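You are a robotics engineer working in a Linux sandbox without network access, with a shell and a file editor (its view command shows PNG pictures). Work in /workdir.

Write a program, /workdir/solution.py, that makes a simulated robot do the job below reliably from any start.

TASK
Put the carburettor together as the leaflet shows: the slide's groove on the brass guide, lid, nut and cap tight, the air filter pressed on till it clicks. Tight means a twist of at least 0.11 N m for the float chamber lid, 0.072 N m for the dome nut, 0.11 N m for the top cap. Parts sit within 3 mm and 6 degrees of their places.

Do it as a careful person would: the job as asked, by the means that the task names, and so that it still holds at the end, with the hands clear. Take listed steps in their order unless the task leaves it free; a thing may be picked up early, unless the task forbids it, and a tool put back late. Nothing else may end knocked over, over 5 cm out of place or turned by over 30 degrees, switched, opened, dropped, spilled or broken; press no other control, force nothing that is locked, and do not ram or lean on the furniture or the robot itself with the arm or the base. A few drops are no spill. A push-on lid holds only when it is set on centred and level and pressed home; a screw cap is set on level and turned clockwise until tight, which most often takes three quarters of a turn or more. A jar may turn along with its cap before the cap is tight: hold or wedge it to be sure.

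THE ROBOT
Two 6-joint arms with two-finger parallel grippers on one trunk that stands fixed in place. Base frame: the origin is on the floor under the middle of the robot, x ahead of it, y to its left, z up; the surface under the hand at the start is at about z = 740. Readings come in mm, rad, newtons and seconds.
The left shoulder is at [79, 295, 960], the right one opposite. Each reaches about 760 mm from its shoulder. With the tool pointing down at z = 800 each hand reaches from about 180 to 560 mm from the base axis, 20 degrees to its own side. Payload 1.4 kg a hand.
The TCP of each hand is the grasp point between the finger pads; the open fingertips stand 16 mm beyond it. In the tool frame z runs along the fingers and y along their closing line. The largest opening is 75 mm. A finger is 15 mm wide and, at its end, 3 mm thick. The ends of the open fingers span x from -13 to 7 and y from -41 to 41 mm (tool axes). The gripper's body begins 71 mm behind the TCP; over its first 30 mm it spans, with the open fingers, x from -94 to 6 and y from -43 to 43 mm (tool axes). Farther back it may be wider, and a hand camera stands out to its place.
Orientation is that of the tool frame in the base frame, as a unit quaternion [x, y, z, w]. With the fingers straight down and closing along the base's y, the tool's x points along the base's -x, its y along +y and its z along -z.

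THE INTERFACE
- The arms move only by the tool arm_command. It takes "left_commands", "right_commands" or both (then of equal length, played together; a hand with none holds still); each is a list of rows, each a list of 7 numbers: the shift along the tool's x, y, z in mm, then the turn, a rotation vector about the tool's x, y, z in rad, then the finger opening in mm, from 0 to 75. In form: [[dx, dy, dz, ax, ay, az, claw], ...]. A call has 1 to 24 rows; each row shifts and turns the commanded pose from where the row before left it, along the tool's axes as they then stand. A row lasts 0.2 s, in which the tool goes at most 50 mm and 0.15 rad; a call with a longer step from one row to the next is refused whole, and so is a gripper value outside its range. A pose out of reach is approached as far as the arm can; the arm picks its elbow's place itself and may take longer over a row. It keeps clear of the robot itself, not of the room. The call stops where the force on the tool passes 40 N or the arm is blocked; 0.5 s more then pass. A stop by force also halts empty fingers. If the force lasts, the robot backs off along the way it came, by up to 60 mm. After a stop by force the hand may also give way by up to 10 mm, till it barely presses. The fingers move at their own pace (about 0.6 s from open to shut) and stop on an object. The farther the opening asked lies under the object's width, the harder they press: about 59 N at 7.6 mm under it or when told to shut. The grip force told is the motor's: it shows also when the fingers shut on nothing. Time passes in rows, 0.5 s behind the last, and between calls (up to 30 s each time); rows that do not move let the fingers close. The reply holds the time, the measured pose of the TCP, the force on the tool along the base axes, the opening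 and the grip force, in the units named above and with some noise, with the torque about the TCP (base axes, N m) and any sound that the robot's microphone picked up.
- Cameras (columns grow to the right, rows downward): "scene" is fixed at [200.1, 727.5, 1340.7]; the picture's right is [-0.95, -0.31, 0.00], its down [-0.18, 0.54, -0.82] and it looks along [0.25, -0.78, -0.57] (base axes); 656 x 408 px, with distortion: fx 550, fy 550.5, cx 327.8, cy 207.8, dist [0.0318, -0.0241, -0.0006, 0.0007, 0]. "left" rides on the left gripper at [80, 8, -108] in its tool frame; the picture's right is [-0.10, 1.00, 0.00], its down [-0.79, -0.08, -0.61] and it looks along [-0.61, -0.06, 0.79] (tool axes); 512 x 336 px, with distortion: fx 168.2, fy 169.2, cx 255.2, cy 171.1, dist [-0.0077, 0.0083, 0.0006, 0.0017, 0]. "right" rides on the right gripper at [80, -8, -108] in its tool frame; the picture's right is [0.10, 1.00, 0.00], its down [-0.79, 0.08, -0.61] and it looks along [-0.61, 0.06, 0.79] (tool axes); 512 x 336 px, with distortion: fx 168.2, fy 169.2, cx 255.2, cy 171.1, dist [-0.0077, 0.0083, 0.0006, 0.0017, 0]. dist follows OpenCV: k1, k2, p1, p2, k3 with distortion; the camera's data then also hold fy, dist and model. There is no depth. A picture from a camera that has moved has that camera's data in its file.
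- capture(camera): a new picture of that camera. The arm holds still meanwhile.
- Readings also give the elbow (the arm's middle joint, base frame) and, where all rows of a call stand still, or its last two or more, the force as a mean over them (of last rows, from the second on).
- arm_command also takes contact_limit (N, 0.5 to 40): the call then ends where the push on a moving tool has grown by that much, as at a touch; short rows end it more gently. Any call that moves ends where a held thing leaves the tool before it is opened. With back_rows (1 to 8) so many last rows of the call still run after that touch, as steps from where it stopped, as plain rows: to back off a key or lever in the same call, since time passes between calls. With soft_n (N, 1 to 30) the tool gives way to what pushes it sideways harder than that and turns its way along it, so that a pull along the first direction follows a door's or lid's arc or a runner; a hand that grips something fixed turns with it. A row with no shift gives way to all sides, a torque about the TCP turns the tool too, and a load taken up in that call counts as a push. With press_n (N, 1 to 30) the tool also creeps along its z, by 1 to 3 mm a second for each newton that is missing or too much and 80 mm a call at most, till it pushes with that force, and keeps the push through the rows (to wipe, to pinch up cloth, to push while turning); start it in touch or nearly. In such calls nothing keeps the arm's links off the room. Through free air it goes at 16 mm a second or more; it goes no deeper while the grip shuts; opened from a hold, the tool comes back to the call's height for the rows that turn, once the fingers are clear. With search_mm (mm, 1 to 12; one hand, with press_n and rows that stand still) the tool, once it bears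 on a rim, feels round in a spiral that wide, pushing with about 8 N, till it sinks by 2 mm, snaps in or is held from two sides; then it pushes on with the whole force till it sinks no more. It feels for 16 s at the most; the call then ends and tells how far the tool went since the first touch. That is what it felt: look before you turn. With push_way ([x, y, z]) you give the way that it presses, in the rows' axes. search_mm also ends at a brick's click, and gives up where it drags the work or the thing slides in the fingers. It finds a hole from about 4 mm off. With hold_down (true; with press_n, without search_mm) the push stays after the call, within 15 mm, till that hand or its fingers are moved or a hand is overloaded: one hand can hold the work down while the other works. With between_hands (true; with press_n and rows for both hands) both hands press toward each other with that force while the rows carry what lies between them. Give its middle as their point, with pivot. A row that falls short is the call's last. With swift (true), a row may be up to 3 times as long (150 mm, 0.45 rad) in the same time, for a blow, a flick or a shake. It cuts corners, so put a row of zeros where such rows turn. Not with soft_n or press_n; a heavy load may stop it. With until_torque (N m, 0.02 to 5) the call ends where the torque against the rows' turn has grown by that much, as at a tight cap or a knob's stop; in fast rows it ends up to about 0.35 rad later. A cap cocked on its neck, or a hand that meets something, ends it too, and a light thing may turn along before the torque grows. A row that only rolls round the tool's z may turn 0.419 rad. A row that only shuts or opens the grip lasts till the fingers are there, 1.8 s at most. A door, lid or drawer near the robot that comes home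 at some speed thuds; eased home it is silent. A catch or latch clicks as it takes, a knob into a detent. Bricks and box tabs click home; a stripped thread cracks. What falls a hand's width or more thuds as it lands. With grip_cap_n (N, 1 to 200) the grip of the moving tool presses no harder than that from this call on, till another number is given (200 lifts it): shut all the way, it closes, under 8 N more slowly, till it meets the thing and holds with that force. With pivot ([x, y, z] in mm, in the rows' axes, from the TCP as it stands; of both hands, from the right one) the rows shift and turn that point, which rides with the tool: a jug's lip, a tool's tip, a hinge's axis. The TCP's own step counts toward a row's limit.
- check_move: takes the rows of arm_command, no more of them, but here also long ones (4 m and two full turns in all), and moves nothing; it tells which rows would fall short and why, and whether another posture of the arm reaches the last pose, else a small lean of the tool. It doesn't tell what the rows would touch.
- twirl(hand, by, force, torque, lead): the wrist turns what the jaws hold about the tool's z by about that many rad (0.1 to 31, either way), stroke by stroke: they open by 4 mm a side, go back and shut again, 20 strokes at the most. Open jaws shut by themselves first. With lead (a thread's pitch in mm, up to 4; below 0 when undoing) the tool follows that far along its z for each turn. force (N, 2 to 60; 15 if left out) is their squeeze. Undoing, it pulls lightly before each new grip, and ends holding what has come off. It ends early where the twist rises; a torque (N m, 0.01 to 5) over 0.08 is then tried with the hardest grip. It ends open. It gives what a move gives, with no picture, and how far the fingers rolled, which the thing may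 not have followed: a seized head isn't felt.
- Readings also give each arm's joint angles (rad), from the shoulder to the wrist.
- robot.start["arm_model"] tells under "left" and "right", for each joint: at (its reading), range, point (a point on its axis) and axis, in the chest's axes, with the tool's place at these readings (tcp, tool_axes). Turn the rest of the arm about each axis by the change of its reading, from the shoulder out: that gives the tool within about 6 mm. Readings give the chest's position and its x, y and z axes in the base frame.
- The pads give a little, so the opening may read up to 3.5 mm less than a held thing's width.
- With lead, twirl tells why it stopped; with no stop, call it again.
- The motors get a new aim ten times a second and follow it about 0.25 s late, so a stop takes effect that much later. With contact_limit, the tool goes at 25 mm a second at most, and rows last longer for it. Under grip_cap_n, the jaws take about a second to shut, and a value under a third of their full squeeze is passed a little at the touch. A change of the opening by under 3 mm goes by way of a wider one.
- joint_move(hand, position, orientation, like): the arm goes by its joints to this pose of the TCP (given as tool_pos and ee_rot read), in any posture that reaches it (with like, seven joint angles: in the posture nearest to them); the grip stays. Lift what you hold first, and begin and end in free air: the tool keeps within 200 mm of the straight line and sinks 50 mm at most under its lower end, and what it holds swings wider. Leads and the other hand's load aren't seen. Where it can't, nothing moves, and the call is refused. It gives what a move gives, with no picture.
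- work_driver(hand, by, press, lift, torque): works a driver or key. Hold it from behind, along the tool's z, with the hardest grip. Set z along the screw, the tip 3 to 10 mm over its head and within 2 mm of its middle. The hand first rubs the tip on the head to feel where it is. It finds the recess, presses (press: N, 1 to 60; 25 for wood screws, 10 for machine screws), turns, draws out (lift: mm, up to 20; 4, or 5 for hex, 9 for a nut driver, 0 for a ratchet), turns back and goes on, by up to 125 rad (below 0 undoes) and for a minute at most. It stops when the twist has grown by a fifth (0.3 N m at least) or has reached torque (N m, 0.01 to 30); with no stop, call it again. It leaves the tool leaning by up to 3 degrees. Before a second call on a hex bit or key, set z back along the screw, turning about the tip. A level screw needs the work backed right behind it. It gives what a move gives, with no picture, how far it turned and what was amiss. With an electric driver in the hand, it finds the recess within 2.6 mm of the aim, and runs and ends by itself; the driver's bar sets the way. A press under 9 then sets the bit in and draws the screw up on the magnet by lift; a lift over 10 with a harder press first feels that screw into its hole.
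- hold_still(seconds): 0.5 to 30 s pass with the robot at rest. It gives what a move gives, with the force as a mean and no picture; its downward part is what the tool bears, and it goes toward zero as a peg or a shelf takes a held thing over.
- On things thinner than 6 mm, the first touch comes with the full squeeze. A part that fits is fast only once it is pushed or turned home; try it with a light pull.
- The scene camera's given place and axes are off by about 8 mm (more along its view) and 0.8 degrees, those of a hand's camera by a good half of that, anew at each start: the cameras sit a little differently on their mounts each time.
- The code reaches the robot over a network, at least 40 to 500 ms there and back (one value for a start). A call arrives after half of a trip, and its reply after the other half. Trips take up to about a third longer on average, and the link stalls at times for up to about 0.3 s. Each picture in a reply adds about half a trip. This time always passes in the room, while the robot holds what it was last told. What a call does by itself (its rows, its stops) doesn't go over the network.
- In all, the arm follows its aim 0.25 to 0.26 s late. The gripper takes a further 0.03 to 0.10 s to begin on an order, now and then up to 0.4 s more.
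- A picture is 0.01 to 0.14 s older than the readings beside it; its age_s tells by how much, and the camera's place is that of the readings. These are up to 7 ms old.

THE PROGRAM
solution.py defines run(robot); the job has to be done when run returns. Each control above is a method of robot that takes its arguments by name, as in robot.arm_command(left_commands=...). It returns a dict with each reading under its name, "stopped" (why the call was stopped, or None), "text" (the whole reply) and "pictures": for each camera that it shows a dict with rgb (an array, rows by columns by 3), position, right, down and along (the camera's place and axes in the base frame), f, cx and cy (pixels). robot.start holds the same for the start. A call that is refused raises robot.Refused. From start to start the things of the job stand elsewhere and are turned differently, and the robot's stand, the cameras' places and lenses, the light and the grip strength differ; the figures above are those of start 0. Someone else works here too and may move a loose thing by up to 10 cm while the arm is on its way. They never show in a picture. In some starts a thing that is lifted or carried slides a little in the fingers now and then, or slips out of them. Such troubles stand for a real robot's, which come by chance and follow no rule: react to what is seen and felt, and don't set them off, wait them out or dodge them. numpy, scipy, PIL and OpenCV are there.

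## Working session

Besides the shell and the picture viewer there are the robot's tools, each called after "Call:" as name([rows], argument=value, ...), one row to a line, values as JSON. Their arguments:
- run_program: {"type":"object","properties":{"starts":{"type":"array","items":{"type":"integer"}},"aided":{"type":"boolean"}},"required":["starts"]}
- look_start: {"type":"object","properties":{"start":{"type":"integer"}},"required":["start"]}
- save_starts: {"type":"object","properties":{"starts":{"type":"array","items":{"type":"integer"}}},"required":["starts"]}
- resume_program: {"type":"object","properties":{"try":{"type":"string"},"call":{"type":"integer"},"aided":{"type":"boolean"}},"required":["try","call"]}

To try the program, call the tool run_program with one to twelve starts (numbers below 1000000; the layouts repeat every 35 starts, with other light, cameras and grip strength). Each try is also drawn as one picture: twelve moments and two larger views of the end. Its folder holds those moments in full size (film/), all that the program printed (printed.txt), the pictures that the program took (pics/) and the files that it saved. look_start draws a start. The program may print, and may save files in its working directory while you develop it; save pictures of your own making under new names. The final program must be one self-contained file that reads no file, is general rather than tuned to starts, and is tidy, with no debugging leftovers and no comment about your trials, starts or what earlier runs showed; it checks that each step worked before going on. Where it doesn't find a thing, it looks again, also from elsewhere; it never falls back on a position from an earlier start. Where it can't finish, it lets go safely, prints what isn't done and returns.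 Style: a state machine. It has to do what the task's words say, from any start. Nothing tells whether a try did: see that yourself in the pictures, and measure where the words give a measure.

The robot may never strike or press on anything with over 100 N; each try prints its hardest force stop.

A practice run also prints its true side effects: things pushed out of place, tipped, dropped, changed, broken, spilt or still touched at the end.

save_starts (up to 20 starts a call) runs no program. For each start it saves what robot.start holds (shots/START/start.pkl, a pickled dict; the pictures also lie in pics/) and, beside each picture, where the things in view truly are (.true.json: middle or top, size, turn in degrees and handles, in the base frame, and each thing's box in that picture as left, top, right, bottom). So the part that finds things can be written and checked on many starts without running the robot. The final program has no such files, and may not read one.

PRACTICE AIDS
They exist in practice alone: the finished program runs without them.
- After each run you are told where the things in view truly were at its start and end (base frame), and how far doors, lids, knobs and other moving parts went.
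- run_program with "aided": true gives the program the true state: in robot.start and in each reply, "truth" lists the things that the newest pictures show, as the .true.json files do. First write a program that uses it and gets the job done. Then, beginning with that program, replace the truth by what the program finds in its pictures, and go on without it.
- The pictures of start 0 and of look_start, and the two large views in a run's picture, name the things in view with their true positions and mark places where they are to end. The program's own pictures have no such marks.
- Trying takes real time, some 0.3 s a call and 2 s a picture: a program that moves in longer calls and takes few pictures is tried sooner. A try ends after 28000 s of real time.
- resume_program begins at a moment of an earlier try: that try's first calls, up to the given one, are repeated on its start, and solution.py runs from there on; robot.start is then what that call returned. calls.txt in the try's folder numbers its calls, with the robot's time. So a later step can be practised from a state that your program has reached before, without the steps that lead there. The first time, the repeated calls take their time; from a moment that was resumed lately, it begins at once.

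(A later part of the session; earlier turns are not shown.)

```bash
cd /workdir/dev; cat src/70_job.py | head -340
```

```text
# ---------------------------------------------------------------- the job

# The left hand's poses for looking over the bench (x, y, z, yaw and lean in degrees); the right one mirrors them.
SURVEY = np.array([(300, 80, 880, -10, 0), (400, 120, 870, -55, 10), (480, 110, 880, 10, 25),
                   (380, 60, 870, 45, -5), (520, 20, 880, -25, 35), (340, 20, 850, -85, 15)], float)

# The misses that may remain, along and about the base axes (mm and degrees).
FOR_GRIPPING, FOR_STANDING = (1, 1, 1.5, 1.5, 1.5, 4), (4, 4, 2, 1.5, 1.5, 4)
FOR_INSERTING, FOR_PUSHING = (0.45, 0.45, 2, 1.2, 1.2, 2.5), (0.8, 0.8, 0.6, 1.5, 1.5, 1.5)

SHOULDER = 1                        # the joint that alone takes a part into its mouth
MOUTH_OFFSETS = np.vstack([np.zeros((2, 3)), circle(1, 0, 3), np.zeros((2, 3))])    # the aim at each entry
ASIDE = 2.7                         # a part that is farther off its axis has missed its mouth
BODY_WEIGHT = 2.3                   # N
RUN_PRESS, LOOSE_PRESS = 12, 30     # N down on a screwed part, so that the mat holds the body
TIGHT_GRIP = 55                     # N
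LAST_STROKE, OVERRUN = 60 * DEG, 30 * DEG           # the last stroke starts and ends so far from the seat
ALONG = 8 * DEG                     # the body must follow the last stroke so far
SPOUT_LEAD = 1 * DEG                # by which the nut's last stroke takes the union along
PAD_GIVE = 0.8 * DEG                # by which the union lags the hand that turns it
PUSHES = (4, 7, 10, 12.5)           # N on the filter
PUSH_HEIGHTS = (-1.3, 2, -4.5, 5)   # the aim at each try: the camera looks down and is least sure of the height
MOST_TRIES, MOST_TROUBLES = 24, 12


class State(Enum):
    SURVEY = auto()         # look over the bench and find the parts
    CHOOSE = auto()         # decide what comes next
    INSPECT = auto()        # look round the slide for its groove
    FETCH = auto()          # pick a part up
    SET_DOWN = auto()       # stand it on the mat
    CARRY = auto()          # bring it over the body
    AIM = auto()            # line it up with its mouth
    INSERT = auto()         # lower it into its place
    REACH = auto()          # put a hand round a part that is not tight yet
    REGRIP = auto()         # go back for another stroke
    SCREW = auto()          # turn by one stroke
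    STRAIGHTEN = auto()     # set the union's spout right
    LOOSEN = auto()         # turn back a part that is cocked or has locked the union askew
    BRACE = auto()          # bring the filter near and hold the body
    PUSH_ON = auto()        # press the filter home
    RELEASE = auto()        # let go of filter and body
    CHECK = auto()          # see that the part sits right
    RECOVER = auto()        # get the hands clear after trouble
    FINISH = auto()         # leave the bench
    END = auto()


@dataclass
class Thread:
    """How far the screwing of one part has got."""
    turned: float = 0.0         # rad down its thread
    snug: bool = False          # whether it has begun to take the body along
    undo_to: float = None       # how far it has to be turned back
    nudges: int = 0             # how often the union under it has been turned
    spout_right: bool = False


class Job:
    """The state machine: each state is the method of its name and returns the next state."""

    def __init__(self, robot):
        self.bench = Bench(robot)
        self.done = []              # the parts that sit right
        self.surveys = self.tries = self.troubles = 0
        self.doubts = 0             # troubles since the last look over the bench or the last part
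        self.errand = None
        self.arm = self.bench.arms[0]       # the arm at work
        self.origin = None          # where the load was picked up
        self.entries = 0            # how often it has been aimed at its mouth
        self.stroke = None
        self.thread = Thread()
        self.undone = 0             # how often the part has been turned back
        self.flaws = []             # what could not be set right
        self.searched = False       # whether the bench has been looked over since the part was put on
        self.viewpoints = []        # from which the slide has been seen where it stands

    def run(self, state=State.SURVEY):
        while state is not State.END:
            entered(self, state) #dev
            try:
                self.count(state)
                state = getattr(self, state.name.lower())()
            except Exception as trouble:
                if not isinstance(trouble, Trouble): traceback.print_exc(file=_D.out) #dev
                print(f"{state.name}: {trouble}")
                note('TROUBLE', state.name, trouble) #dev
                self.troubles, self.doubts = self.troubles + 1, self.doubts + 1
                if state is State.FINISH:
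                    break
                state = State.RECOVER if self.troubles < MOST_TROUBLES + 3 else State.FINISH
        left = self.flaws + [f"the {part.name} is not fitted" for part in STEPS if part not in self.done]
        print("Not done: " + "; ".join(left) if left else "The carburettor is put together.")

    def count(self, state):
        """Keeps the machine from going round in circles."""
        self.tries += state in (State.CHOOSE, State.SET_DOWN, State.CARRY, State.BRACE)
        if self.tries > MOST_TRIES:
            self.tries = 0
            raise Trouble(f"the {self.step.name} makes no headway")

    @property
    def step(self):
        return STEPS[len(self.done)]

    @property
    def body(self):
        return self.bench.places[BODY]

    # -- finding and choosing

    def survey(self):
        bench, first = self.bench, self.bench.mat is None
        blanket = Relief(np.maximum(bench.ground, TABLE + bench.assembly.height), [])
        poses = SURVEY + np.sin(self.surveys * np.array([2.4, 1.3, 0, 4.1, 0])) * [30, 40, 0, 25, 0]
        self.surveys, self.doubts = self.surveys + 1, 0
        views = []
        for arm in bench.arms:
            bench.park(bench.other(arm), blanket)
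            bench.rise(arm, relief=blanket)
            side = np.sign(arm.base[1])
            for x, y, z, yaw, lean in poses:
                pose = Pose([x, side * y, z + bench.assembly.height - BODY.shape.height],
                            tool_axes(side * yaw * DEG, lean * DEG))
                if np.isfinite(arm.effort(pose)):
                    bench.travel(arm, pose, 75, blanket)
                    views.append(bench.capture(arm) if first else bench.look(arm))
            if first:
                arm.seen_mount = fit_mount([view for view in views if view.arm is arm], arm.seen_mount)
        bench.park(bench.arms[-1], blanket)
        if first:
            views = calibrate(views, bench.arms, bench.map)
            adjust_bundle(views, bench.arms, bench.map)
            bench.mat, bench.ground = map_ground(views)
            for view in views: keep(bench, view) #dev
        bench.search_all(views, self.step)
        self.searched = True
        note('  ', len(views), 'views', [(part.name, versus(part, place)) for part, place in bench.places.items()]) #dev
        return State.CHOOSE

    def choose(self):
        bench = self.bench
        if self.done == STEPS or self.troubles >= MOST_TROUBLES or self.undone > 3:
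            return State.FINISH
        part = self.step.twin if self.step.twin in bench.places else self.step
        missing = [thing for thing in (BODY, part) if thing not in bench.places and thing not in bench.fitted]
        if self.doubts > (0 if missing else 1):
            return State.SURVEY
        if missing:
            raise Trouble(f"the {missing[0].name} is not found")
        if self.spout_due and not self.undoing:
            return State.STRAIGHTEN
        if part in bench.fitted and not part.thread:
            return State.CHECK
        if part is SLIDE and self.next_viewpoint():
            return State.INSPECT
        planner = Planner(bench, part)
        if part in bench.fitted and planner.workable():
            self.stroke = planner.stroke()
            return State.REACH
        self.errand = planner.next_errand()
        note('   errand', self.errand.part.name, self.errand.grasp.arm.side, 'lean %.0f' % (180 - self.errand.grasp.pose.tilt / DEG), self.errand.spot and (self.errand.spot.p[:2], round(self.errand.spot.yaw / DEG))) #dev
        return State.FETCH

    def next_viewpoint(self):
        """Where to look from for the slide's groove; None once that is clear or all sides have been seen."""
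        if SLIDE in self.bench.places and not self.bench.groove_clear:
            return Planner(self.bench, SLIDE).viewpoint(self.viewpoints)
        return None

    def inspect(self):
        station = self.next_viewpoint()
        self.viewpoints.append(station)
        self.bench.sight(self.go_to(station.arm, station.pose, 75), SLIDE)
        return State.INSPECT if self.next_viewpoint() else State.CHOOSE

    def swing_to(self, arm, pose, claw=None):
        """Swings an arm to a pose, with the other one out of its way."""
        self.arm = arm
        self.bench.park(self.bench.other(arm))
        self.bench.travel(arm, pose, claw)

    def go_to(self, arm, pose, claw=None):
        self.swing_to(arm, pose, claw)
        return self.bench.look(arm)

    def views_of(self, part):
        """Pictures of a part on the body, one after the other, each from another side."""
        bench, seat = self.bench, self.body(part.seat.p)
        if length((self.arm.pose.p - seat)[:2]) > 120:
            over = [*seat[:2], TABLE + bench.assembly.height + 35]
            stations = [(arm, Pose(over, tool_axes(heading(seat - arm.base)))) for arm in bench.arms]
            self.swing_to(*min(stations, key=lambda station: station[0].effort(station[1])))
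        bench.rise(self.arm)
        start = self.arm.pose
        for swing in (0, 40, -40, 80, -80):
            pose = start.turned_about(seat, UP * swing * DEG).raised(25)
            if swing == 0 or np.isfinite(self.arm.effort(pose)):
                view = self.go_to(self.arm, pose) if swing else bench.look(self.arm)
                bench.sight(view, BODY)
                yield view

    # -- picking up and setting down

    def take_hold(self, arm, pose, part, force, width=None):
        arm.trim(pose, FOR_GRIPPING, PAD, tries=4)
        miss = arm.miss(pose, PAD) #dev
        arm.relax()
        arm.grip(0, grip_cap_n=force)
        note('   grip miss', miss, 'opening', arm.opening) #dev
        if not arm.holds(width or part.width):
            raise Trouble(f"the fingers shut to {arm.opening:.0f} mm on the {part.name}")

    def has_slid(self, view):
        """Whether the load has slid in the fingers, so that it has to be picked up anew."""
        slid = self.bench.sight_load(view)
        if slid:
            print(f"the {self.bench.load.part.name} has slid in the fingers")
        return slid

    def fetch(self):
        bench, part, station = self.bench, self.errand.part, self.errand.grasp
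        arm, width = station.arm, bench.handle(part)[0]
        grasp = bench.places[part].inverse() @ station.pose
        view = self.go_to(arm, station.pose.raised(station.hover), min(width + SPARE, 75))
        if bench.sight(view, part) or bench.watch(view, part):
            return State.CHOOSE
        arm.glide((bench.places[part] @ grasp).raised(4))
        if bench.sight(bench.look(arm), part):
            bench.rise(arm)
            return State.CHOOSE
        self.take_hold(arm, bench.places[part] @ grasp, part, part.force, width)
        tool, self.origin = bench.look(arm).tool, bench.places.pop(part)
        bench.load = Load(part, arm, hold_of(part, tool, self.origin))
        arm.burden, self.viewpoints = BODY_WEIGHT * (part is BODY), []
        bench.groove *= part is not SLIDE.twin
        arm.glide(arm.pose.raised(12), 4)
        bench.rise(arm, 25)
        if part.righted and not self.errand.spot:
            bench.load = Load(part.twin, arm, bench.load.hold @ part.righted, unsure=True)
        if bench.load.unsure or self.has_slid(bench.look(arm)) or self.errand.spot:
            return State.SET_DOWN
        return State.BRACE if part is FILTER else State.CARRY

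    def set_down(self):
        bench, load = self.bench, self.bench.load
        arm, planner = load.arm, Planner(bench, load.part)
        wishes = [(self.errand.spot or self.origin, False)] + [(spot, True) for spot in [self.origin, *planner.free_spots()]]
        station = next(filter(None, (planner.delivery(load, *wish) for wish in wishes)), None)
        if not station:
            raise Trouble(f"there is no spot for the {load.part.name}")
        spot, view = station.pose(load.hold.p), self.go_to(arm, station.pose.raised(station.hover))
        if bench.watch(view, None):
            return State.SET_DOWN
        if not load.unsure:
            bench.sight_load(view)
        goal, doubt = station.pose.shifted(spot - station.pose(load.hold.p)), 7 * load.unsure
        arm.glide(goal.raised(6 + doubt))
        arm.trim(goal.raised(5 + doubt), FOR_STANDING, load.hold.p, tries=3)
        arm.lower(load.pose.p[2] - TABLE + 2 + doubt / 2)
        note('   stood', load.pose.p) #dev
        bench.places[load.part] = standing(*load.pose.p[:2], load.pose.yaw)
        self.let_go(min(bench.handle(load.part)[0] + SPARE, 75))
        bench.rise(arm, 25)
        bench.sight(bench.look(arm), load.part)
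        return State.CHOOSE

    def let_go(self, opening):
        arm, self.bench.load = self.bench.load.arm, None
        arm.burden = 0.0
        arm.relax()
        arm.grip(opening)

    # -- fitting from above

    def carry(self):
        bench, load = self.bench, self.bench.load
        station = Planner(bench, load.part).delivery(load)
        if not station:
            return State.SET_DOWN
        view = self.go_to(load.arm, station.pose.raised(station.hover))
        if self.has_slid(view):
            return State.SET_DOWN
        self.entries = 0
        return State.CARRY if bench.sight(view, BODY) else State.AIM

    def at_mouth(self):
        """The pose of the tool that puts the load's foot into its mouth."""
        load = self.bench.load
        facing = np.eye(3) if load.part.keyed else about_z(load.pose.yaw - self.body.yaw)
        offset = MOUTH_OFFSETS[self.entries - 1]
        return self.body @ Pose(load.part.at_height(load.part.mouth).p + offset, facing) @ load.hold.inverse()

    def over_mouth(self):
        """The pose from which the shoulder alone takes the load into its mouth."""
        q = self.arm.solve(self.at_mouth())
        q[SHOULDER] += 7 / self.arm.jacobian(q)[1][2, SHOULDER]
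        return self.arm.pose_at(q)

    @property
    def depth(self):
        """How far the load's foot is past its mouth."""
        return TABLE + self.bench.load.part.mouth - self.bench.load.pose.p[2]

    @property
    def aside(self):
        """How far the load's foot is off the axis of its seat."""
        return length((self.bench.load.pose.p - self.body(self.bench.load.part.seat.p))[:2])

    def aim(self):
        bench, arm, foot = self.bench, self.arm, self.bench.load.hold.p
        if self.entries == len(MOUTH_OFFSETS):
            raise Trouble(f"the {self.step.name} does not go in")
        self.entries += 1
        arm.glide(self.over_mouth().raised(1.5))
        for look in range(6):
            view = bench.look(arm)
            slid = look == 0 and self.has_slid(view)
            if bench.sight(view, BODY) or slid:
                bench.rise(arm)
                return State.SET_DOWN if slid else State.CARRY
            note('   aim', self.body.inverse()(bench.load.pose.p) - self.step.at_height(self.step.mouth).p) #dev
            if arm.trim(self.over_mouth(), np.multiply(FOR_INSERTING, 1 + 0.3 * look), foot, SHOULDER, tries=0):
                return State.INSERT
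            arm.trim(self.over_mouth(), FOR_INSERTING, foot, SHOULDER, tries=5)
        return State.AIM

    def insert(self):
        bench, arm, part, beyond = self.bench, self.arm, self.step, 1.0
        while self.depth < 0.3 and beyond < 10:
            arm.edge(self.at_mouth().raised(-beyond), bench.load.hold.p, [SHOULDER])
            note('   edged', beyond, self.body.inverse()(bench.load.pose.p) - part.at_height(part.mouth).p) #dev
            beyond += max(2, -self.depth)
        note('   entered', self.body.inverse()(bench.load.pose.p) - part.at_height(part.mouth).p) #dev
        if self.depth > -2 and self.aside < ASIDE:
            arm.lower(part.depth - self.depth + 2 * bool(part.thread))
            if part is SLIDE and self.depth < part.depth - 3 and (self.depth > 1.5 or self.entries > 1):
                self.feel_for_guide()
```

```bash
cd /workdir/dev; cat src/70_job.py | tail -n +341
```

```text
            bench.look(arm)
        note('   inserted', self.body.inverse()(bench.load.pose.p) - part.at_height(part.mouth).p, versus(part, bench.load.pose)) #dev
        if self.depth < part.depth - 3 or part.thread and self.aside > ASIDE:
            arm.glide(arm.pose.raised(max(self.depth + 6, 3)), 3, free=False)
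            return State.AIM
        self.searched = False
        if part.thread:
            self.stroke, self.thread = Planner(bench, part).stroke(arm), Thread()
            bench.put_on(part, part.at_height(part.mouth - part.depth))
            bench.load = None
            return State.SCREW
        self.let_go(part.width + STROKE_SPARE)
        bench.put_on(part, part.seat)
        return State.CHECK

    def feel_for_guide(self):
        """Twists the slide to and fro in the bore till its groove takes the guide."""
        arm = self.bench.load.arm
        for twist in (10, -20, 30, -40):
            arm.relax()
            arm.follow(arm.arc(self.bench.load.pose.p, twist * DEG), free=False)
            arm.lower(SLIDE.depth - self.depth)
            note('   twist', twist, 'depth %.1f' % self.depth) #dev
            if self.depth > SLIDE.depth - 3:
                return
        if self.entries > 2:
            self.bench.groove[:] = 0
            raise Trouble("the slide's groove does not take the guide")

    # -- screwing

    @property
    def nearly_tight(self):
        return self.thread.snug or self.thread.turned > self.step.thread - LAST_STROKE - 15 * DEG

    @property
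    def undoing(self):
        return self.thread.undo_to is not None

    @property
    def spout_due(self):
        """Whether the union must be set straight now, before the nut locks it."""
        return self.step is NUT and NUT in self.bench.fitted and self.nearly_tight and not self.thread.spout_right

    def stroke_start(self):
        ahead = Pose(R=about_z(-self.stroke.span * self.undoing))
        return self.body @ self.bench.fitted[self.step] @ ahead @ self.stroke.grasp

    def reach(self):
        arm, part = self.stroke.arm, self.step
        view = self.go_to(arm, self.stroke_start().raised(self.stroke.hover), part.width + STROKE_SPARE)
        if self.bench.sight(view, BODY):
            return State.CHOOSE
        arm.glide(self.stroke_start().raised(4))
        self.bench.sight(self.bench.look(arm), BODY)
        return State.REGRIP

    def regrip(self):
        arm, part, start = self.stroke.arm, self.step, self.stroke_start()
        if np.isinf(arm.effort(start)):
            self.bench.rise(arm)
            return State.CHOOSE
        usual = -1 if self.undoing else 1
        back = wrap(start.yaw - arm.pose.yaw - usual) + usual
        if abs(back) > ALONG:
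            shares = np.linspace(1, 0, int(abs(back) / 0.11) + 2)[1:]
            swing = turned_by(start, -back * shares, self.body(part.seat.p)).raised(3 * np.sin(np.pi * shares) ** 0.5)
            arm.follow([arm.solve(pose) for pose in swing[arm.room(arm.postures(swing)) > 0.01]])
        self.take_hold(arm, start, part, TIGHT_GRIP if self.nearly_tight else part.force)
        return State.LOOSEN if self.undoing else State.SCREW

    def twist(self, angle, press):
        """Turns the gripped part while pressing on it and lets go; returns how far the body has followed."""
        bench, arm, part = self.bench, self.stroke.arm, self.step
        centre, before, force = self.body(part.seat.p), arm.pose.yaw, -UP * press
        inward = np.clip(CHAMBER / 2 - part.seat.p[0], -15, 15) * (press > RUN_PRESS)
        bearing = self.body(part.seat.p + [inward, 0, 0])
        path = [arm.q] * 3 + arm.arc(centre, angle)
        arm.push(path, [force / 3, force * 2 / 3] + [force] * (len(path) - 2), bearing)
        angle = wrap(arm.pose.yaw - before)
        lag = (arm.aim - arm.q - arm.strain(arm.q, force, bearing)) * 1000; op = arm.opening; zz = arm.pose.p[2] - 756; tz = arm.reading('ft_torque')[2] #dev
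        arm.relax()
        arm.grip(part.width + STROKE_SPARE)
        view = bench.look(arm)
        along = bench.sight_turned(view, centre, angle)
        self.thread.turned -= angle - along
        left = max(1 - self.thread.turned / part.thread, 0)
        bench.put_on(part, part.seat.raised(left * (part.mouth - part.depth - part.seat.p[2])))
        note('   stroke %.0f along %.0f turned %.0f proud %.1f share %.2f op %.1f tip %.1f lag %.0f' % (angle / DEG, along / DEG, self.thread.turned / DEG, *bench.sight_fitted(view, part, bench.fitted[part]), op, zz, lag[5]), tz, truly(part)) #dev
        return abs(along)

    def screw(self):
        part, thread, last = self.step, self.thread, self.nearly_tight
        left = part.thread - thread.turned
        angle = np.clip(left, 0, LAST_STROKE + 15 * DEG) + OVERRUN if last else left - LAST_STROKE
        angle = min(max(angle, OVERRUN), self.stroke.span)
        thread.snug = self.twist(-angle, part.press if last else RUN_PRESS) > ALONG
        if thread.snug and last:
            return State.CHECK
        if thread.turned > part.thread + 4 * np.pi:
            thread.turned, thread.undo_to = part.thread, -LAST_STROKE
            raise Trouble(f"the {part.name} does not get tight")
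        if thread.snug or self.spout_due or thread.turned < part.thread - left + angle / 2:
            self.bench.rise(self.stroke.arm)
            return State.CHOOSE
        return State.REGRIP

    def loosen(self):
        part, thread, before = self.step, self.thread, self.thread.turned
        self.twist(min(self.stroke.span, LAST_STROKE), LOOSE_PRESS)
        if thread.undo_to < thread.turned < before - ALONG:
            return State.REGRIP
        self.bench.rise(self.stroke.arm)
        self.thread, self.undone = Thread(thread.turned), self.undone + 1
        if thread.turned < 0:
            self.fit_anew(part.at_height(part.mouth - part.depth))
        return State.CHOOSE

    def spout_error(self):
        """By how much the union is turned off its seat, as most of the views have it."""
        angles = []
        for view in self.views_of(UNION):
            angle = self.bench.sight_spout(view)
            note('   spout', angle and '%.1f' % (angle / DEG), truly(UNION), truly(BODY)) #dev
            angles += [] if angle is None else [angle]
            agreeing = max(([b for b in angles if abs(b - a) < 4 * DEG] for a in angles), key=len, default=[])
            if len(agreeing) == 3:
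                break
        if not agreeing or 2 * len(agreeing) <= len(angles):
            raise Trouble("the union's spout is not clearly in sight")
        self.bench.put_on(UNION, UNION.seat @ Pose(R=about_z(np.mean(agreeing))))
        return np.mean(agreeing)

    def straighten(self):
        bench, thread = self.bench, self.thread
        station = Planner(bench, UNION).regrasp()
        if not station:
            self.errand = Planner(bench, BODY).body_errand(UNION)
            if not self.errand:
                raise Trouble("no hand reaches the union")
            return State.FETCH
        arm, known = station.arm, bench.fitted[UNION].yaw
        self.swing_to(arm, station.pose.raised(station.hover), UNION.width + STROKE_SPARE)
        grasp = (self.body @ bench.fitted[UNION]).inverse() @ station.pose
        angle = self.spout_error() - SPOUT_LEAD
        thread.spout_right = abs(angle) < (3.5 if thread.snug else 1.6 + 0.4 * thread.nudges) * DEG or thread.nudges > 5
        if thread.spout_right or abs(wrap(angle - known)) > 25 * DEG:
            return State.CHOOSE
        thread.nudges += 1
        if thread.snug and thread.nudges > 1:
            self.thread = Thread(NUT.thread, undo_to=NUT.thread - 20 * DEG)
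            return State.CHOOSE
        grasp = UNION.seat @ Pose(R=about_z(known)) @ grasp
        bench.travel(arm, self.body @ grasp.raised(station.hover))
        arm.glide(self.body @ grasp.raised(5))
        bench.sight(bench.look(arm), BODY)
        self.take_hold(arm, self.body @ grasp, UNION, UNION.force)
        angle = np.clip(angle, -40 * DEG, 40 * DEG)
        arm.follow(arm.arc(self.body(UNION.seat.p), -angle - np.sign(angle) * PAD_GIVE), free=False)
        bench.put_on(UNION, bench.fitted[UNION] @ Pose(R=about_z(-angle)))
        arm.relax()
        arm.grip(UNION.width + STROKE_SPARE)
        bench.rise(arm)
        return State.CHOOSE

    # -- the filter

    def push_pose(self, gap, height=0.0):
        return (self.body @ FILTER.seat @ self.bench.load.hold.inverse().raised(gap)).raised(height)

    def brace(self):
        bench, pusher = self.bench, self.bench.load.arm
        holder, bench.link.clicked = bench.other(pusher), False
        view = self.go_to(pusher, self.push_pose(PUSH_GAP, 40))
        if self.has_slid(view):
            return State.SET_DOWN
        if bench.sight(view, BODY):
            return State.BRACE if np.isfinite(Planner(bench, FILTER).push_cost(pusher, self.body)) else State.SET_DOWN
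        bench.travel(holder, self.body @ BRACE @ Pose([0, 0, -BRACE_RUN]), BRACE_OPENING)
        pusher.glide(self.push_pose(PUSH_GAP, 2))
        for back in (20, 3):
            if bench.sight(bench.look(holder), BODY):
                raise Trouble("the body has been moved")
            holder.glide(self.body @ BRACE @ Pose([0, 0, -back]))
        self.take_hold(holder, self.body @ BRACE, BODY, BODY.force)
        return State.PUSH_ON

    def push_on(self):
        bench, load = self.bench, self.bench.load
        pusher, holder = load.arm, bench.other(load.arm)
        for height in PUSH_HEIGHTS:
            bench.sight(bench.look(pusher), BODY)
            pusher.glide(self.push_pose(12, height), 4)
            for _ in range(3):
                bench.sight(bench.look(pusher), BODY)
                note('   aim', (self.body @ FILTER.seat).inverse()(load.pose.p), versus(FILTER, load.pose)) #dev
                if pusher.trim(self.push_pose(12, height), FOR_PUSHING, load.hold.p, tries=0):
                    break
                pusher.trim(self.push_pose(12, height), FOR_PUSHING, load.hold.p, tries=5)
            pusher.edge(self.push_pose(0, height), load.hold.p, [joint for joint in range(6) if joint != SHOULDER])
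            note('   touch', (self.body @ FILTER.seat).inverse()(load.pose.p)) #dev
            self.press_home(pusher, holder)
            if bench.link.clicked:
                return State.RELEASE
            pusher.glide(self.push_pose(PUSH_GAP, height), 4, free=False)
        raise Trouble("the filter does not click")

    def release(self):
        bench, pusher = self.bench, self.bench.load.arm
        holder, self.searched = bench.other(pusher), False
        bench.put_on(FILTER, FILTER.seat)
        self.let_go(66)
        pusher.glide(pusher.pose @ Pose([0, 0, -50]))
        holder.grip(BRACE_OPENING)
        holder.glide(holder.pose @ Pose([0, 0, -BRACE_RUN]))
        self.arm = pusher
        return State.CHECK

    def press_home(self, pusher, holder):
        """Presses filter and body together, harder and harder till they click."""
        link, inward, point = self.bench.link, self.body.R[:, 1], self.body(FILTER.seat.p)
        postures = {pusher: (pusher.q, inward), holder: (holder.q, -inward)}
        for most in PUSHES:
            forces = np.linspace(most - 3, most, 5)
            stopped = play_together({arm: [q + arm.lead(q, 0) + arm.strain(q, way * force, point) for force in forces]
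                                     for arm, (q, way) in postures.items()})
            note('   press', most, (self.body @ FILTER.seat).inverse()(self.bench.load.pose.p), pusher.reading('ft_force'), stopped) #dev
            if stopped or link.clicked:
                break
        play_together({arm: list(np.linspace(arm.aim, arm.q + arm.lead(arm.q, 0), 6)[1:]) for arm in postures})

    # -- checking, recovering and ending

    def fit_anew(self, pose):
        """Counts the part, which is at a pose on the body, among those that are still to be fetched."""
        self.bench.take_off(self.step)
        self.bench.places[self.step] = self.body @ pose

    def check(self):
        bench, part = self.bench, self.step
        pose = part.at_height(part.mouth - part.depth) if part in HIDDEN else bench.fitted[part]
        for view in self.views_of(part):
            proud, share = bench.sight_fitted(view, part, pose)
            note('   CHECKED', part.name, 'proud %.1f share %.2f' % (proud, share), truly(part), truly(BODY)) #dev
            if share > SEEN or part in HIDDEN:
                break
        else:
            if not self.searched:
                return State.SURVEY
            print(f"the {part.name} is hard to see, but it is nowhere else on the bench")
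        if part is FILTER and not bench.link.clicked:
            bench.take_off(FILTER)
            raise Trouble("the filter has come off again")
        askew = abs(self.spout_error()) if part is NUT else 0
        stuck = proud > max(4, pose.p[2] - part.seat.p[2] - 3) and share > CLEAR + 0.1 * (part in HIDDEN)
        if part.thread and self.thread.turned < part.thread - np.pi and proud > 2:
            self.thread.undo_to = -LAST_STROKE
        elif askew > 4.5 * DEG and self.undone < 2:
            self.thread = Thread(NUT.thread, undo_to=NUT.thread - 20 * DEG)
        elif part.depth and not part.thread and stuck:
            self.fit_anew(Pose(part.seat.p + proud * UP, pose.R))
        else:
            self.flaws += [f"the union's spout is {askew / DEG:.0f} degrees off"] * int(askew > 6 * DEG)
            self.done.append(part)
            self.tries = self.doubts = self.undone = 0
        return State.CHOOSE

    def recover(self):
        bench, load = self.bench, self.bench.load
        if load and load.part is FILTER and bench.link.clicked:
            return State.RELEASE
        if load and not load.arm.holds(bench.handle(load.part)[0]):
            print(f"the {load.part.name} has slipped out")
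            load.arm.burden, bench.load = 0.0, None
            load = None
        for arm in bench.arms:
            arm.unbend()
        if load:
            load.arm.glide(load.arm.pose.shifted(20 * load.pose.R[:, 2]), 4, free=False)
        for arm in bench.arms:
            if not load or arm is not load.arm:
                arm.relax()
                arm.grip(min(arm.opening + STROKE_SPARE, 75) if arm.claw == 0 else arm.claw)
            bench.rise(arm)
        if load:
            self.errand.spot, load.unsure = None, True
            return State.SET_DOWN
        return State.CHOOSE

    def finish(self):
        bench = self.bench
        if bench.load:
            bench.load.arm.lower(bench.load.pose.p[2] - TABLE)
            self.let_go(75)
        for arm in bench.arms:
            if arm.claw == 0:
                arm.grip(min(arm.opening + STROKE_SPARE, 75))
            bench.rise(arm)
        for arm in bench.arms:
            bench.park(arm)
        return State.END


def run(robot):
    Job(robot).run()
```

```bash
cd /workdir/dev; cat src/50_bench.py
```

```text
# ---------------------------------------------------------------- what the robot knows of the bench

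class Plan:
    """A plan view of the bench in cells; rows run along x and columns along y."""

    CORNER, CELL, SHAPE = np.array([40, -520]), 2, (420, 520)

    @classmethod
    def cells(cls, points):
        cells = np.clip(((points[..., :2] - cls.CORNER) / cls.CELL + 0.5).astype(int), 0, np.array(cls.SHAPE) - 1)
        return cells[..., 0], cells[..., 1]

    @classmethod
    def inside(cls, mask):
        """How far each cell lies inside a mask, in mm."""
        return cls.CELL * cv2.distanceTransform(np.uint8(mask), cv2.DIST_L2, 5)

    @classmethod
    def patches(cls, mask, least):
        """The outlines of those patches of a mask that cover more than least mm2."""
        mask = cv2.morphologyEx(np.uint8(mask), cv2.MORPH_OPEN, disc(3))
        outlines = cv2.findContours(mask, cv2.RETR_EXTERNAL, cv2.CHAIN_APPROX_SIMPLE)[0]
        return [outline for outline in outlines if cv2.contourArea(outline) * cls.CELL ** 2 > least]

    @classmethod
    def filled(cls, outline):
        return cv2.fillPoly(np.zeros(cls.SHAPE, np.uint8), [outline], 1) > 0


def map_ground(views):
    """The mat's mask, and the heights of what is not bench: the leaflet leans back, the rest is low."""
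    total, weight = np.zeros(Plan.SHAPE + (4,)), np.full(Plan.SHAPE + (1,), 1e-12)
    for view in views:
        layers = np.dstack([view.red, view.yellow, view.light, view.bench, view.free_of([])]).astype(np.float32)
        flat, depth = view.from_above(layers, Plan.CORNER, Plan.SHAPE, cell=Plan.CELL)
        worth = ((flat[..., 4] > 0.99) & (depth < 600))[..., None] / depth[..., None] ** 2
        total, weight = total + flat[..., :4] * worth, weight + worth
    red, yellow, light, bench = np.moveaxis(total / weight, 2, 0)
    patches = Plan.patches((bench > 0.6) & (red - yellow > 0.035), 20000)
    if not patches:
        raise Trouble("the mat is not in sight")
    mat = Plan.filled(cv2.convexHull(max(patches, key=cv2.contourArea)))
    other = cv2.morphologyEx(np.uint8((bench < 0.5) & ~mat), cv2.MORPH_OPEN, disc(14))
    other[:np.flatnonzero(mat.any(1))[0] + 15] = 0
    heights = np.clip(1.5 * Plan.inside(other) - 20, 0, 55)
    white = (np.hypot(red, yellow) < 0.15) & (light > np.median(light[mat]) + 0.45)
    off_mat = Plan.inside(~mat)
    for outline in Plan.patches(cv2.morphologyEx(np.uint8(white), cv2.MORPH_CLOSE, disc(10)) & other, 10000):
        leaflet = Plan.filled(outline)
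        heights = np.maximum(heights, leaflet * np.minimum(1.9 * (off_mat - off_mat[leaflet].min() + 4), 270))
    return mat, np.float32(TABLE + heights)


class Relief:
    """How high things stand, widened by three margins."""

    MARGINS = TIGHT, FAIR, WIDE = 4, 8, 16

    def __init__(self, ground, things):
        self.heights = ground.copy()
        for shape, place in things:
            points = place(shape.skin)
            np.maximum.at(self.heights, Plan.cells(points), points[:, 2])
        self.widened = {margin: cv2.dilate(self.heights, disc(margin // Plan.CELL)) for margin in self.MARGINS}

    def gap(self, points, margin):
        """How far a set of points, or each of many sets, stays above everything."""
        return (points[..., 2] - self.widened[margin][Plan.cells(points)]).min(-1)

    def hover(self, points):
        """By how much points must rise before they may swing about."""
        return 12 - self.gap(points, self.WIDE)


@dataclass
class Load:
    """A part in a hand; hold is its pose in the tool frame."""
    part: Part
    arm: Arm
    hold: Pose
    unsure: bool = False        # whether it has slid in the fingers or has been lying

    @property
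    def pose(self):
        return self.arm.pose @ self.hold


def hold_of(part, tool, place):
    """A standing part's pose in a hand that has shut on it: the pads centre it and set it square."""
    if not part.keyed:
        place = Pose(place.p, about_z(heading(tool.R[:, 1]) - np.pi / 2))
    hold = tool.inverse() @ place
    axis = hold.R[:, 2]
    return Pose(hold.p * [1, 0, 1], turn(np.cross(axis, unit(axis * [1, 0, 1]))) @ hold.R)


SEEN, CLEAR, SURE = 0.22, 0.35, 0.5     # shares of a part's edges that show: at least, clearly and beyond doubt
FOUND = 0.1                 # how sure a search has to be
SLID = 1.6                  # mm by which a held part must have moved to count as slid


def gap_between(arm, q, other, other_q):
    (centres, radii), (other_centres, other_radii) = arm.bulk(q), other.bulk(other_q)
    return (np.linalg.norm(centres[:, None] - other_centres, axis=2) - radii[:, None] - other_radii).min()


class Bench:
    """The arms, the map and the places of the parts; moves the arms without touching anything."""

    def __init__(self, robot):
        self.link = Link(robot)
        self.arms = [Arm(self.link, side) for side in ("left", "right")]
        self.map = BenchMap()
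        self.mat = None
        self.ground = np.full(Plan.SHAPE, TABLE, np.float32)
        self.places = {}                # of the parts that stand on the bench
        self.fitted = {}                # the poses of those on the body, in its frame
        self.assembly = BODY.shape
        self.load = None
        self.stand_margin = 20.0        # the least gap between a hand and the robot's stand
        self.groove = np.zeros(180)     # what speaks for each turn of the slide's groove

    def other(self, arm):
        return self.arms[arm is self.arms[0]]

    def shape(self, part):
        return self.assembly if part is BODY else part.shape

    def handle(self, part):
        """The width and the height at which a part is gripped."""
        if part is BODY and CAP in self.fitted:
            return CAP.width, CAP.seat.p[2] + CAP.grip
        return part.width, part.grip

    def assembled(self, but=None):
        return Shape(BODY.shape.solids + [solid.moved(pose) for part, pose in self.fitted.items()
                                          if part is not but for solid in part.shape.solids])

    def put_on(self, part, pose):
        self.fitted[part] = pose
        self.assembly = self.assembled()

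    def take_off(self, part):
        del self.fitted[part]
        self.assembly = self.assembled()

    def things(self, *but):
        return [(self.shape(part), place) for part, place in self.places.items() if part not in but]

    def screens(self, but=None):
        """What may hide a part from a camera."""
        held = [(self.shape(self.load.part), self.load.pose)] if self.load and self.load.part is not but else []
        return self.things(but) + held

    def relief(self, *but):
        return Relief(self.ground, self.things(*but))

    # -- looking

    def capture(self, arm):
        return View(self.link.call("capture", camera=arm.side)["pictures"][arm.side], arm)

    def look(self, arm):
        """Takes a picture and corrects the arm's pose by the map."""
        view = self.capture(arm)
        if self.map.locate(view, (8, 4)):
            arm.drift = view.pose @ arm.model_camera(view.q).inverse()
            self.map.add(view)
        else: note('   not located') #dev
        keep(self, view) #dev
        return view

    def with_groove(self, view, pose):
        """The slide's pose, turned to where this view and the earlier ones show its groove."""
        self.groove = self.groove + groove_scores(view, pose, self.screens(but=SLIDE))
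        angle = groove_turn(self.groove)[0]
        self.groove = np.roll(self.groove, -round(angle / (2 * DEG)))
        note('   groove %.0f conf %.2f' % (angle / DEG, groove_turn(self.groove)[1])) #dev
        return pose @ Pose(R=about_z(angle))

    @property
    def groove_clear(self):
        return groove_turn(self.groove)[1] > 0.7

    def search(self, views, part, centres):
        """Looks for a part among the centres, first on the mat.

        Returns the part or its twin, whichever is there, its place and the share of its edges that fit."""
        cells, best = Plan.cells(centres), (part, None, 0.0)
        on_mat = Plan.inside(~self.mat)[cells] < 10
        beside = ~on_mat & (self.ground[cells] < TABLE + 5) & (centres[:, 0] > STAND_FRONT + 20)
        for among, margin in ((on_mat, 0.05), (beside, 0.15)):
            for kind in sorted(filter(None, (part, part.twin)), key=lambda kind: bool(kind.righted)):
                place, share, sure = find(views, kind, self.shape(kind), centres[among], self.screens(but=part))
                note('   search', kind.name, place and place.p[:2], '%.2f %.2f' % (share, sure)) #dev
                if sure > FOUND and share > max(SEEN, best[2] + margin):
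                    best = (kind, place, share)
                if best[2] > SURE:
                    return best
            if best[2] > CLEAR:
                break
        return best

    def search_all(self, views, last):
        """Finds the parts that are not on the body; the last one put on it may have fallen off."""
        centres = np.array([(x, y, TABLE) for x in range(140, 760, 4) for y in range(-360, 360, 4)], float)
        self.places.clear()
        for part in [part for part in BY_LOOKS if part not in self.fitted] + [last] * (last in self.fitted):
            part, place, share = self.search(views, part, centres)
            if last in self.fitted and last in (part, part.twin):
                if share < CLEAR + 0.05:
                    break
                self.take_off(last)
            if place and part is SLIDE:
                self.groove[:] = 0
                for view in nearest_views(views, place.p + 30 * UP, 8):
                    place = self.with_groove(view, place)
            if place:
                self.places[part] = place

    def sight(self, view, part):
        """Finds a standing part at or near its place; returns whether that has changed much."""
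        known = self.places[part]
        place, share = settle([view], part, self.shape(part), known, 4, self.screens(but=part))
        note('   sight', part.name, known.step_to(place)[[0, 1, 5]] / [1, 1, LEVER * DEG], '%.2f' % share, versus(part, place)) #dev
        if share < CLEAR:
            if self.trace(view, part, share + 0.1):
                place, share = self.places.get(part), CLEAR
            if not place:
                return True
        if share < SEEN:
            del self.places[part]
            raise Trouble(f"the {part.name} is not where it was")
        self.places[part] = self.with_groove(view, place) if part is SLIDE else place
        step = known.step_to(self.places[part])
        return length(step[:3]) > 8 or (part.keyed and abs(step[5]) > 8 * DEG * LEVER)

    def trace(self, view, part, least):
        """Looks round a part's place for it; returns whether it shows by more than a least share."""
        kind, place, share = self.search([view], part, self.places[part].p + level_shifts(130, 3))
        if share > least:
            del self.places[part]
            self.places[kind] = place
            self.groove *= kind is not SLIDE
        return share > least

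    def watch(self, view, but):
        """Follows the things near the hand that have been moved; returns whether there are any."""
        moved = False
        for part, known in list(self.places.items()):
            shape, screens = self.shape(part), self.screens(but=part)
            if part is not but and length((known.p - view.tool.p)[:2]) < 170:
                in_sight = len(seen_edges(view, shape, known, screens)[0])
                if in_sight > 0.7 * len(shape.edges(known.inverse()(view.pose.p))[0]):
                    share = settle([view], part, shape, known, 4, screens)[1]
                    if share < SEEN and self.trace(view, part, CLEAR + 0.05):
                        note('   WATCH moved', part.name, share) #dev
                        moved = moved or part not in self.places or length(self.places[part].p - known.p) > 8
        return moved

    def sight_turned(self, view, centre, most):
        """Finds the body after it may have turned about a centre by up to an angle; returns by how much it has."""
        known, screens, best = self.places[BODY], self.screens(but=BODY), (-np.inf, None)
        for place in turned_by(known, np.sign(most) * np.arange(-8 * DEG, abs(most) + 12 * DEG, 8 * DEG), centre):
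            others = shifted_by(place, level_shifts(7, 1.4))
            totals = edge_totals([view], self.assembly, place, others, screens)
            best = max(best, (totals.max(), others[totals.argmax()]), key=lambda option: option[0])
        self.places[BODY] = best[1]
        self.sight(view, BODY)
        return wrap(self.places[BODY].yaw - known.yaw)

    def sight_load(self, view):
        """Finds the held part between the fingers; returns whether it has slid there."""
        load, shape = self.load, self.shape(self.load.part)
        known = view.tool @ load.hold
        across = unit(np.cross(view.tool.R[:, 1], known([0, 0, shape.height / 2]) - view.pose.p))
        axes = np.c_[across, view.tool.R[:, 1], np.cross(across, view.tool.R[:, 1])]
        shifts = np.arange(-7, 7.1, 0.5)
        poses = shifted_by(known, np.outer(shifts, across))
        totals = edge_totals([view], shape, known, poses)
        pose, share = refine([view], shape, poses[totals.argmax()], (3, 0.3, 0, 0, 0, 0), axes=axes)
        slid = (abs((pose.p - known.p) @ across) > SLID and share > SEEN
                and totals.max() > 1.3 * totals[np.abs(shifts) <= 1].max())
        if not slid:
            pose, share = refine([view], shape, known, (0.1, 0.3, 0, 0, 0, 0), axes=axes, reaches=(1, 1))
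        if load.part.lopsided:
            pose, share = refine([view], shape, pose, (0.5, 0.3, 0, 0, 0, 20))
        note('   load', load.part.name, known.step_to(pose)[:3] @ axes, '%.2f' % share, versus(load.part, pose), 'SLID' * bool(slid)) #dev
        load.hold, load.unsure = view.tool.inverse() @ pose, load.unsure or slid
        return slid

    def sight_fitted(self, view, part, pose):
        """How far a part near a pose on the body stands proud of its seat, and the share of its edges that show."""
        body = self.places[BODY]
        pose, screens = body @ pose, [(self.assembled(but=part), body)]
        shifts = np.outer(np.arange(-4, 10.1, 0.5), pose.R[:, 2])
        pose = best_of([view], part.shape, pose, shifted_by(pose, shifts), screens)
        pose, share = refine([view], part.shape, pose, (0, 0, 5, 0, 0, 0), axes=pose.R, screens=screens)
        return (body @ part.seat).inverse()(pose.p)[2], share

    def sight_spout(self, view):
        """By how much the union is turned off its seat, by the middle of its green spout; None if that is hidden."""
        body, angles, near = self.places[BODY], np.arange(360) * DEG, np.arange(-24, 25)
        screen = Shape(self.assembled(but=UNION).solids + [UNION.shape.solids[0].moved(UNION.seat)])
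        points = turned_by(UNION.seat, angles)([(-x, 0, 4.8) for x in range(14, 22)]).reshape(-1, 3)
        seen = (view.shows(body(points)) & ~screen.hides(points, body.inverse()(view.pose.p))).reshape(len(angles), -1)
        green = -view.sample(view.red, view.project(body(points))).reshape(seen.shape)
        peak = (np.maximum(green - 0.1, 0) * seen).sum(1).argmax()
        green, seen = (np.take(values, peak + near, 0, mode="wrap") for values in (green, seen))
        green = green[:, seen.all(0) & (green.max(0) > 0.2)]
        weights = np.maximum(green - green.max(0) / 2, 0).sum(1)
        return wrap((peak + weights @ near / weights.sum()) * DEG) if green.shape[1] >= 3 else None

    # -- moving

    def skin(self, arm, claw):
        """The hand and its load in the tool frame."""
        if self.load and self.load.arm is arm:
            return np.vstack([hand_skin(arm.opening), self.load.hold(self.shape(self.load.part).skin[::3])])
        return hand_skin(max(arm.opening, claw or 0))

    def rise(self, arm, least=0.0, relief=None):
        """Lifts the hand straight up till it may swing about, or as far as the arm reaches."""
        pose = arm.pose
        heights = np.arange(max(least, (relief or self.relief()).hover(pose(self.skin(arm, None)))), 3, -3.0)
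        heights = [height for height in heights if arm.room(arm.postures(pose.raised(height))) > 0.03]
        if heights:
            arm.glide(pose.raised(heights[0]), 7)

    def travel(self, arm, goal, claw=None, relief=None):
        """Swings the arm to a pose of the tool, arching over whatever is in the way."""
        arm.drift = Pose()
        relief, skin, other = relief or self.relief(), self.skin(arm, claw), self.other(arm)
        other_q, start, end = other.q, arm.q, arm.solve(goal)

        def free(path):
            """Whether the path keeps its distances; where an end is nearer than that, it gets no nearer."""
            poses = [arm.pose_at(q) for q in path]
            over = np.array([relief.gap(pose(skin), Relief.FAIR) for pose in poses])
            away = [np.array([length((pose.p - poses[i].p)[:2]) for pose in poses]) for i in (0, -1)]
            least = np.minimum(*[over[i] - 1 + np.maximum(away[i] - 15, 0) for i in (0, -1)])
            others = [(arm.stand_gap(np.array(path), 75), self.stand_margin + 12),
                      (np.array([gap_between(arm, q, other, other_q) for q in path]), 10)]
            return (over >= np.minimum(least, 6)).all() and all(
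                gaps.min() >= min(gaps[0] - 2, gaps[-1] - 2, wanted) for gaps, wanted in others)

        middle = arm.solve(Pose([360, 0.55 * arm.base[1], 880], tool_axes(0)))
        for by_way_of in ([], [middle], [np.r_[middle[:5], start[5]], np.r_[middle[:5], end[5]]]):
            for lift in (0, 0.03, 0.06, 0.1, 0.15, 0.22, 0.3):
                stops = [start] + [arm.lifted(q, lift) for q in [start, *by_way_of, end]] + [end]
                if free([start] + along(stops, 0.025)):
                    return arm.follow(along(stops, 0.09), claw)
        raise Trouble(f"the {arm.side} arm finds no free way")

    def park(self, arm, relief=None):
        goal = Pose([270, np.sign(arm.base[1]) * 300, 980], tool_axes(0))
        if length(arm.pose.step_to(goal)) > 40:
            self.rise(arm, relief=relief)
            self.travel(arm, goal, relief=relief)


def along(stops, pace):
    """Joint angles along a broken line, about pace apart, closer at its ends."""
    marks = np.r_[0, np.cumsum(np.abs(np.diff(stops, axis=0)).sum(1) + 1e-6)]
    share = np.linspace(0, 1, int(marks[-1] / pace) + 4)[1:]
    share = 0.6 * share + 0.4 * share * share * (3 - 2 * share)
    return list(np.stack([np.interp(share * marks[-1], marks, joint) for joint in np.transpose(stops)], 1))
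```

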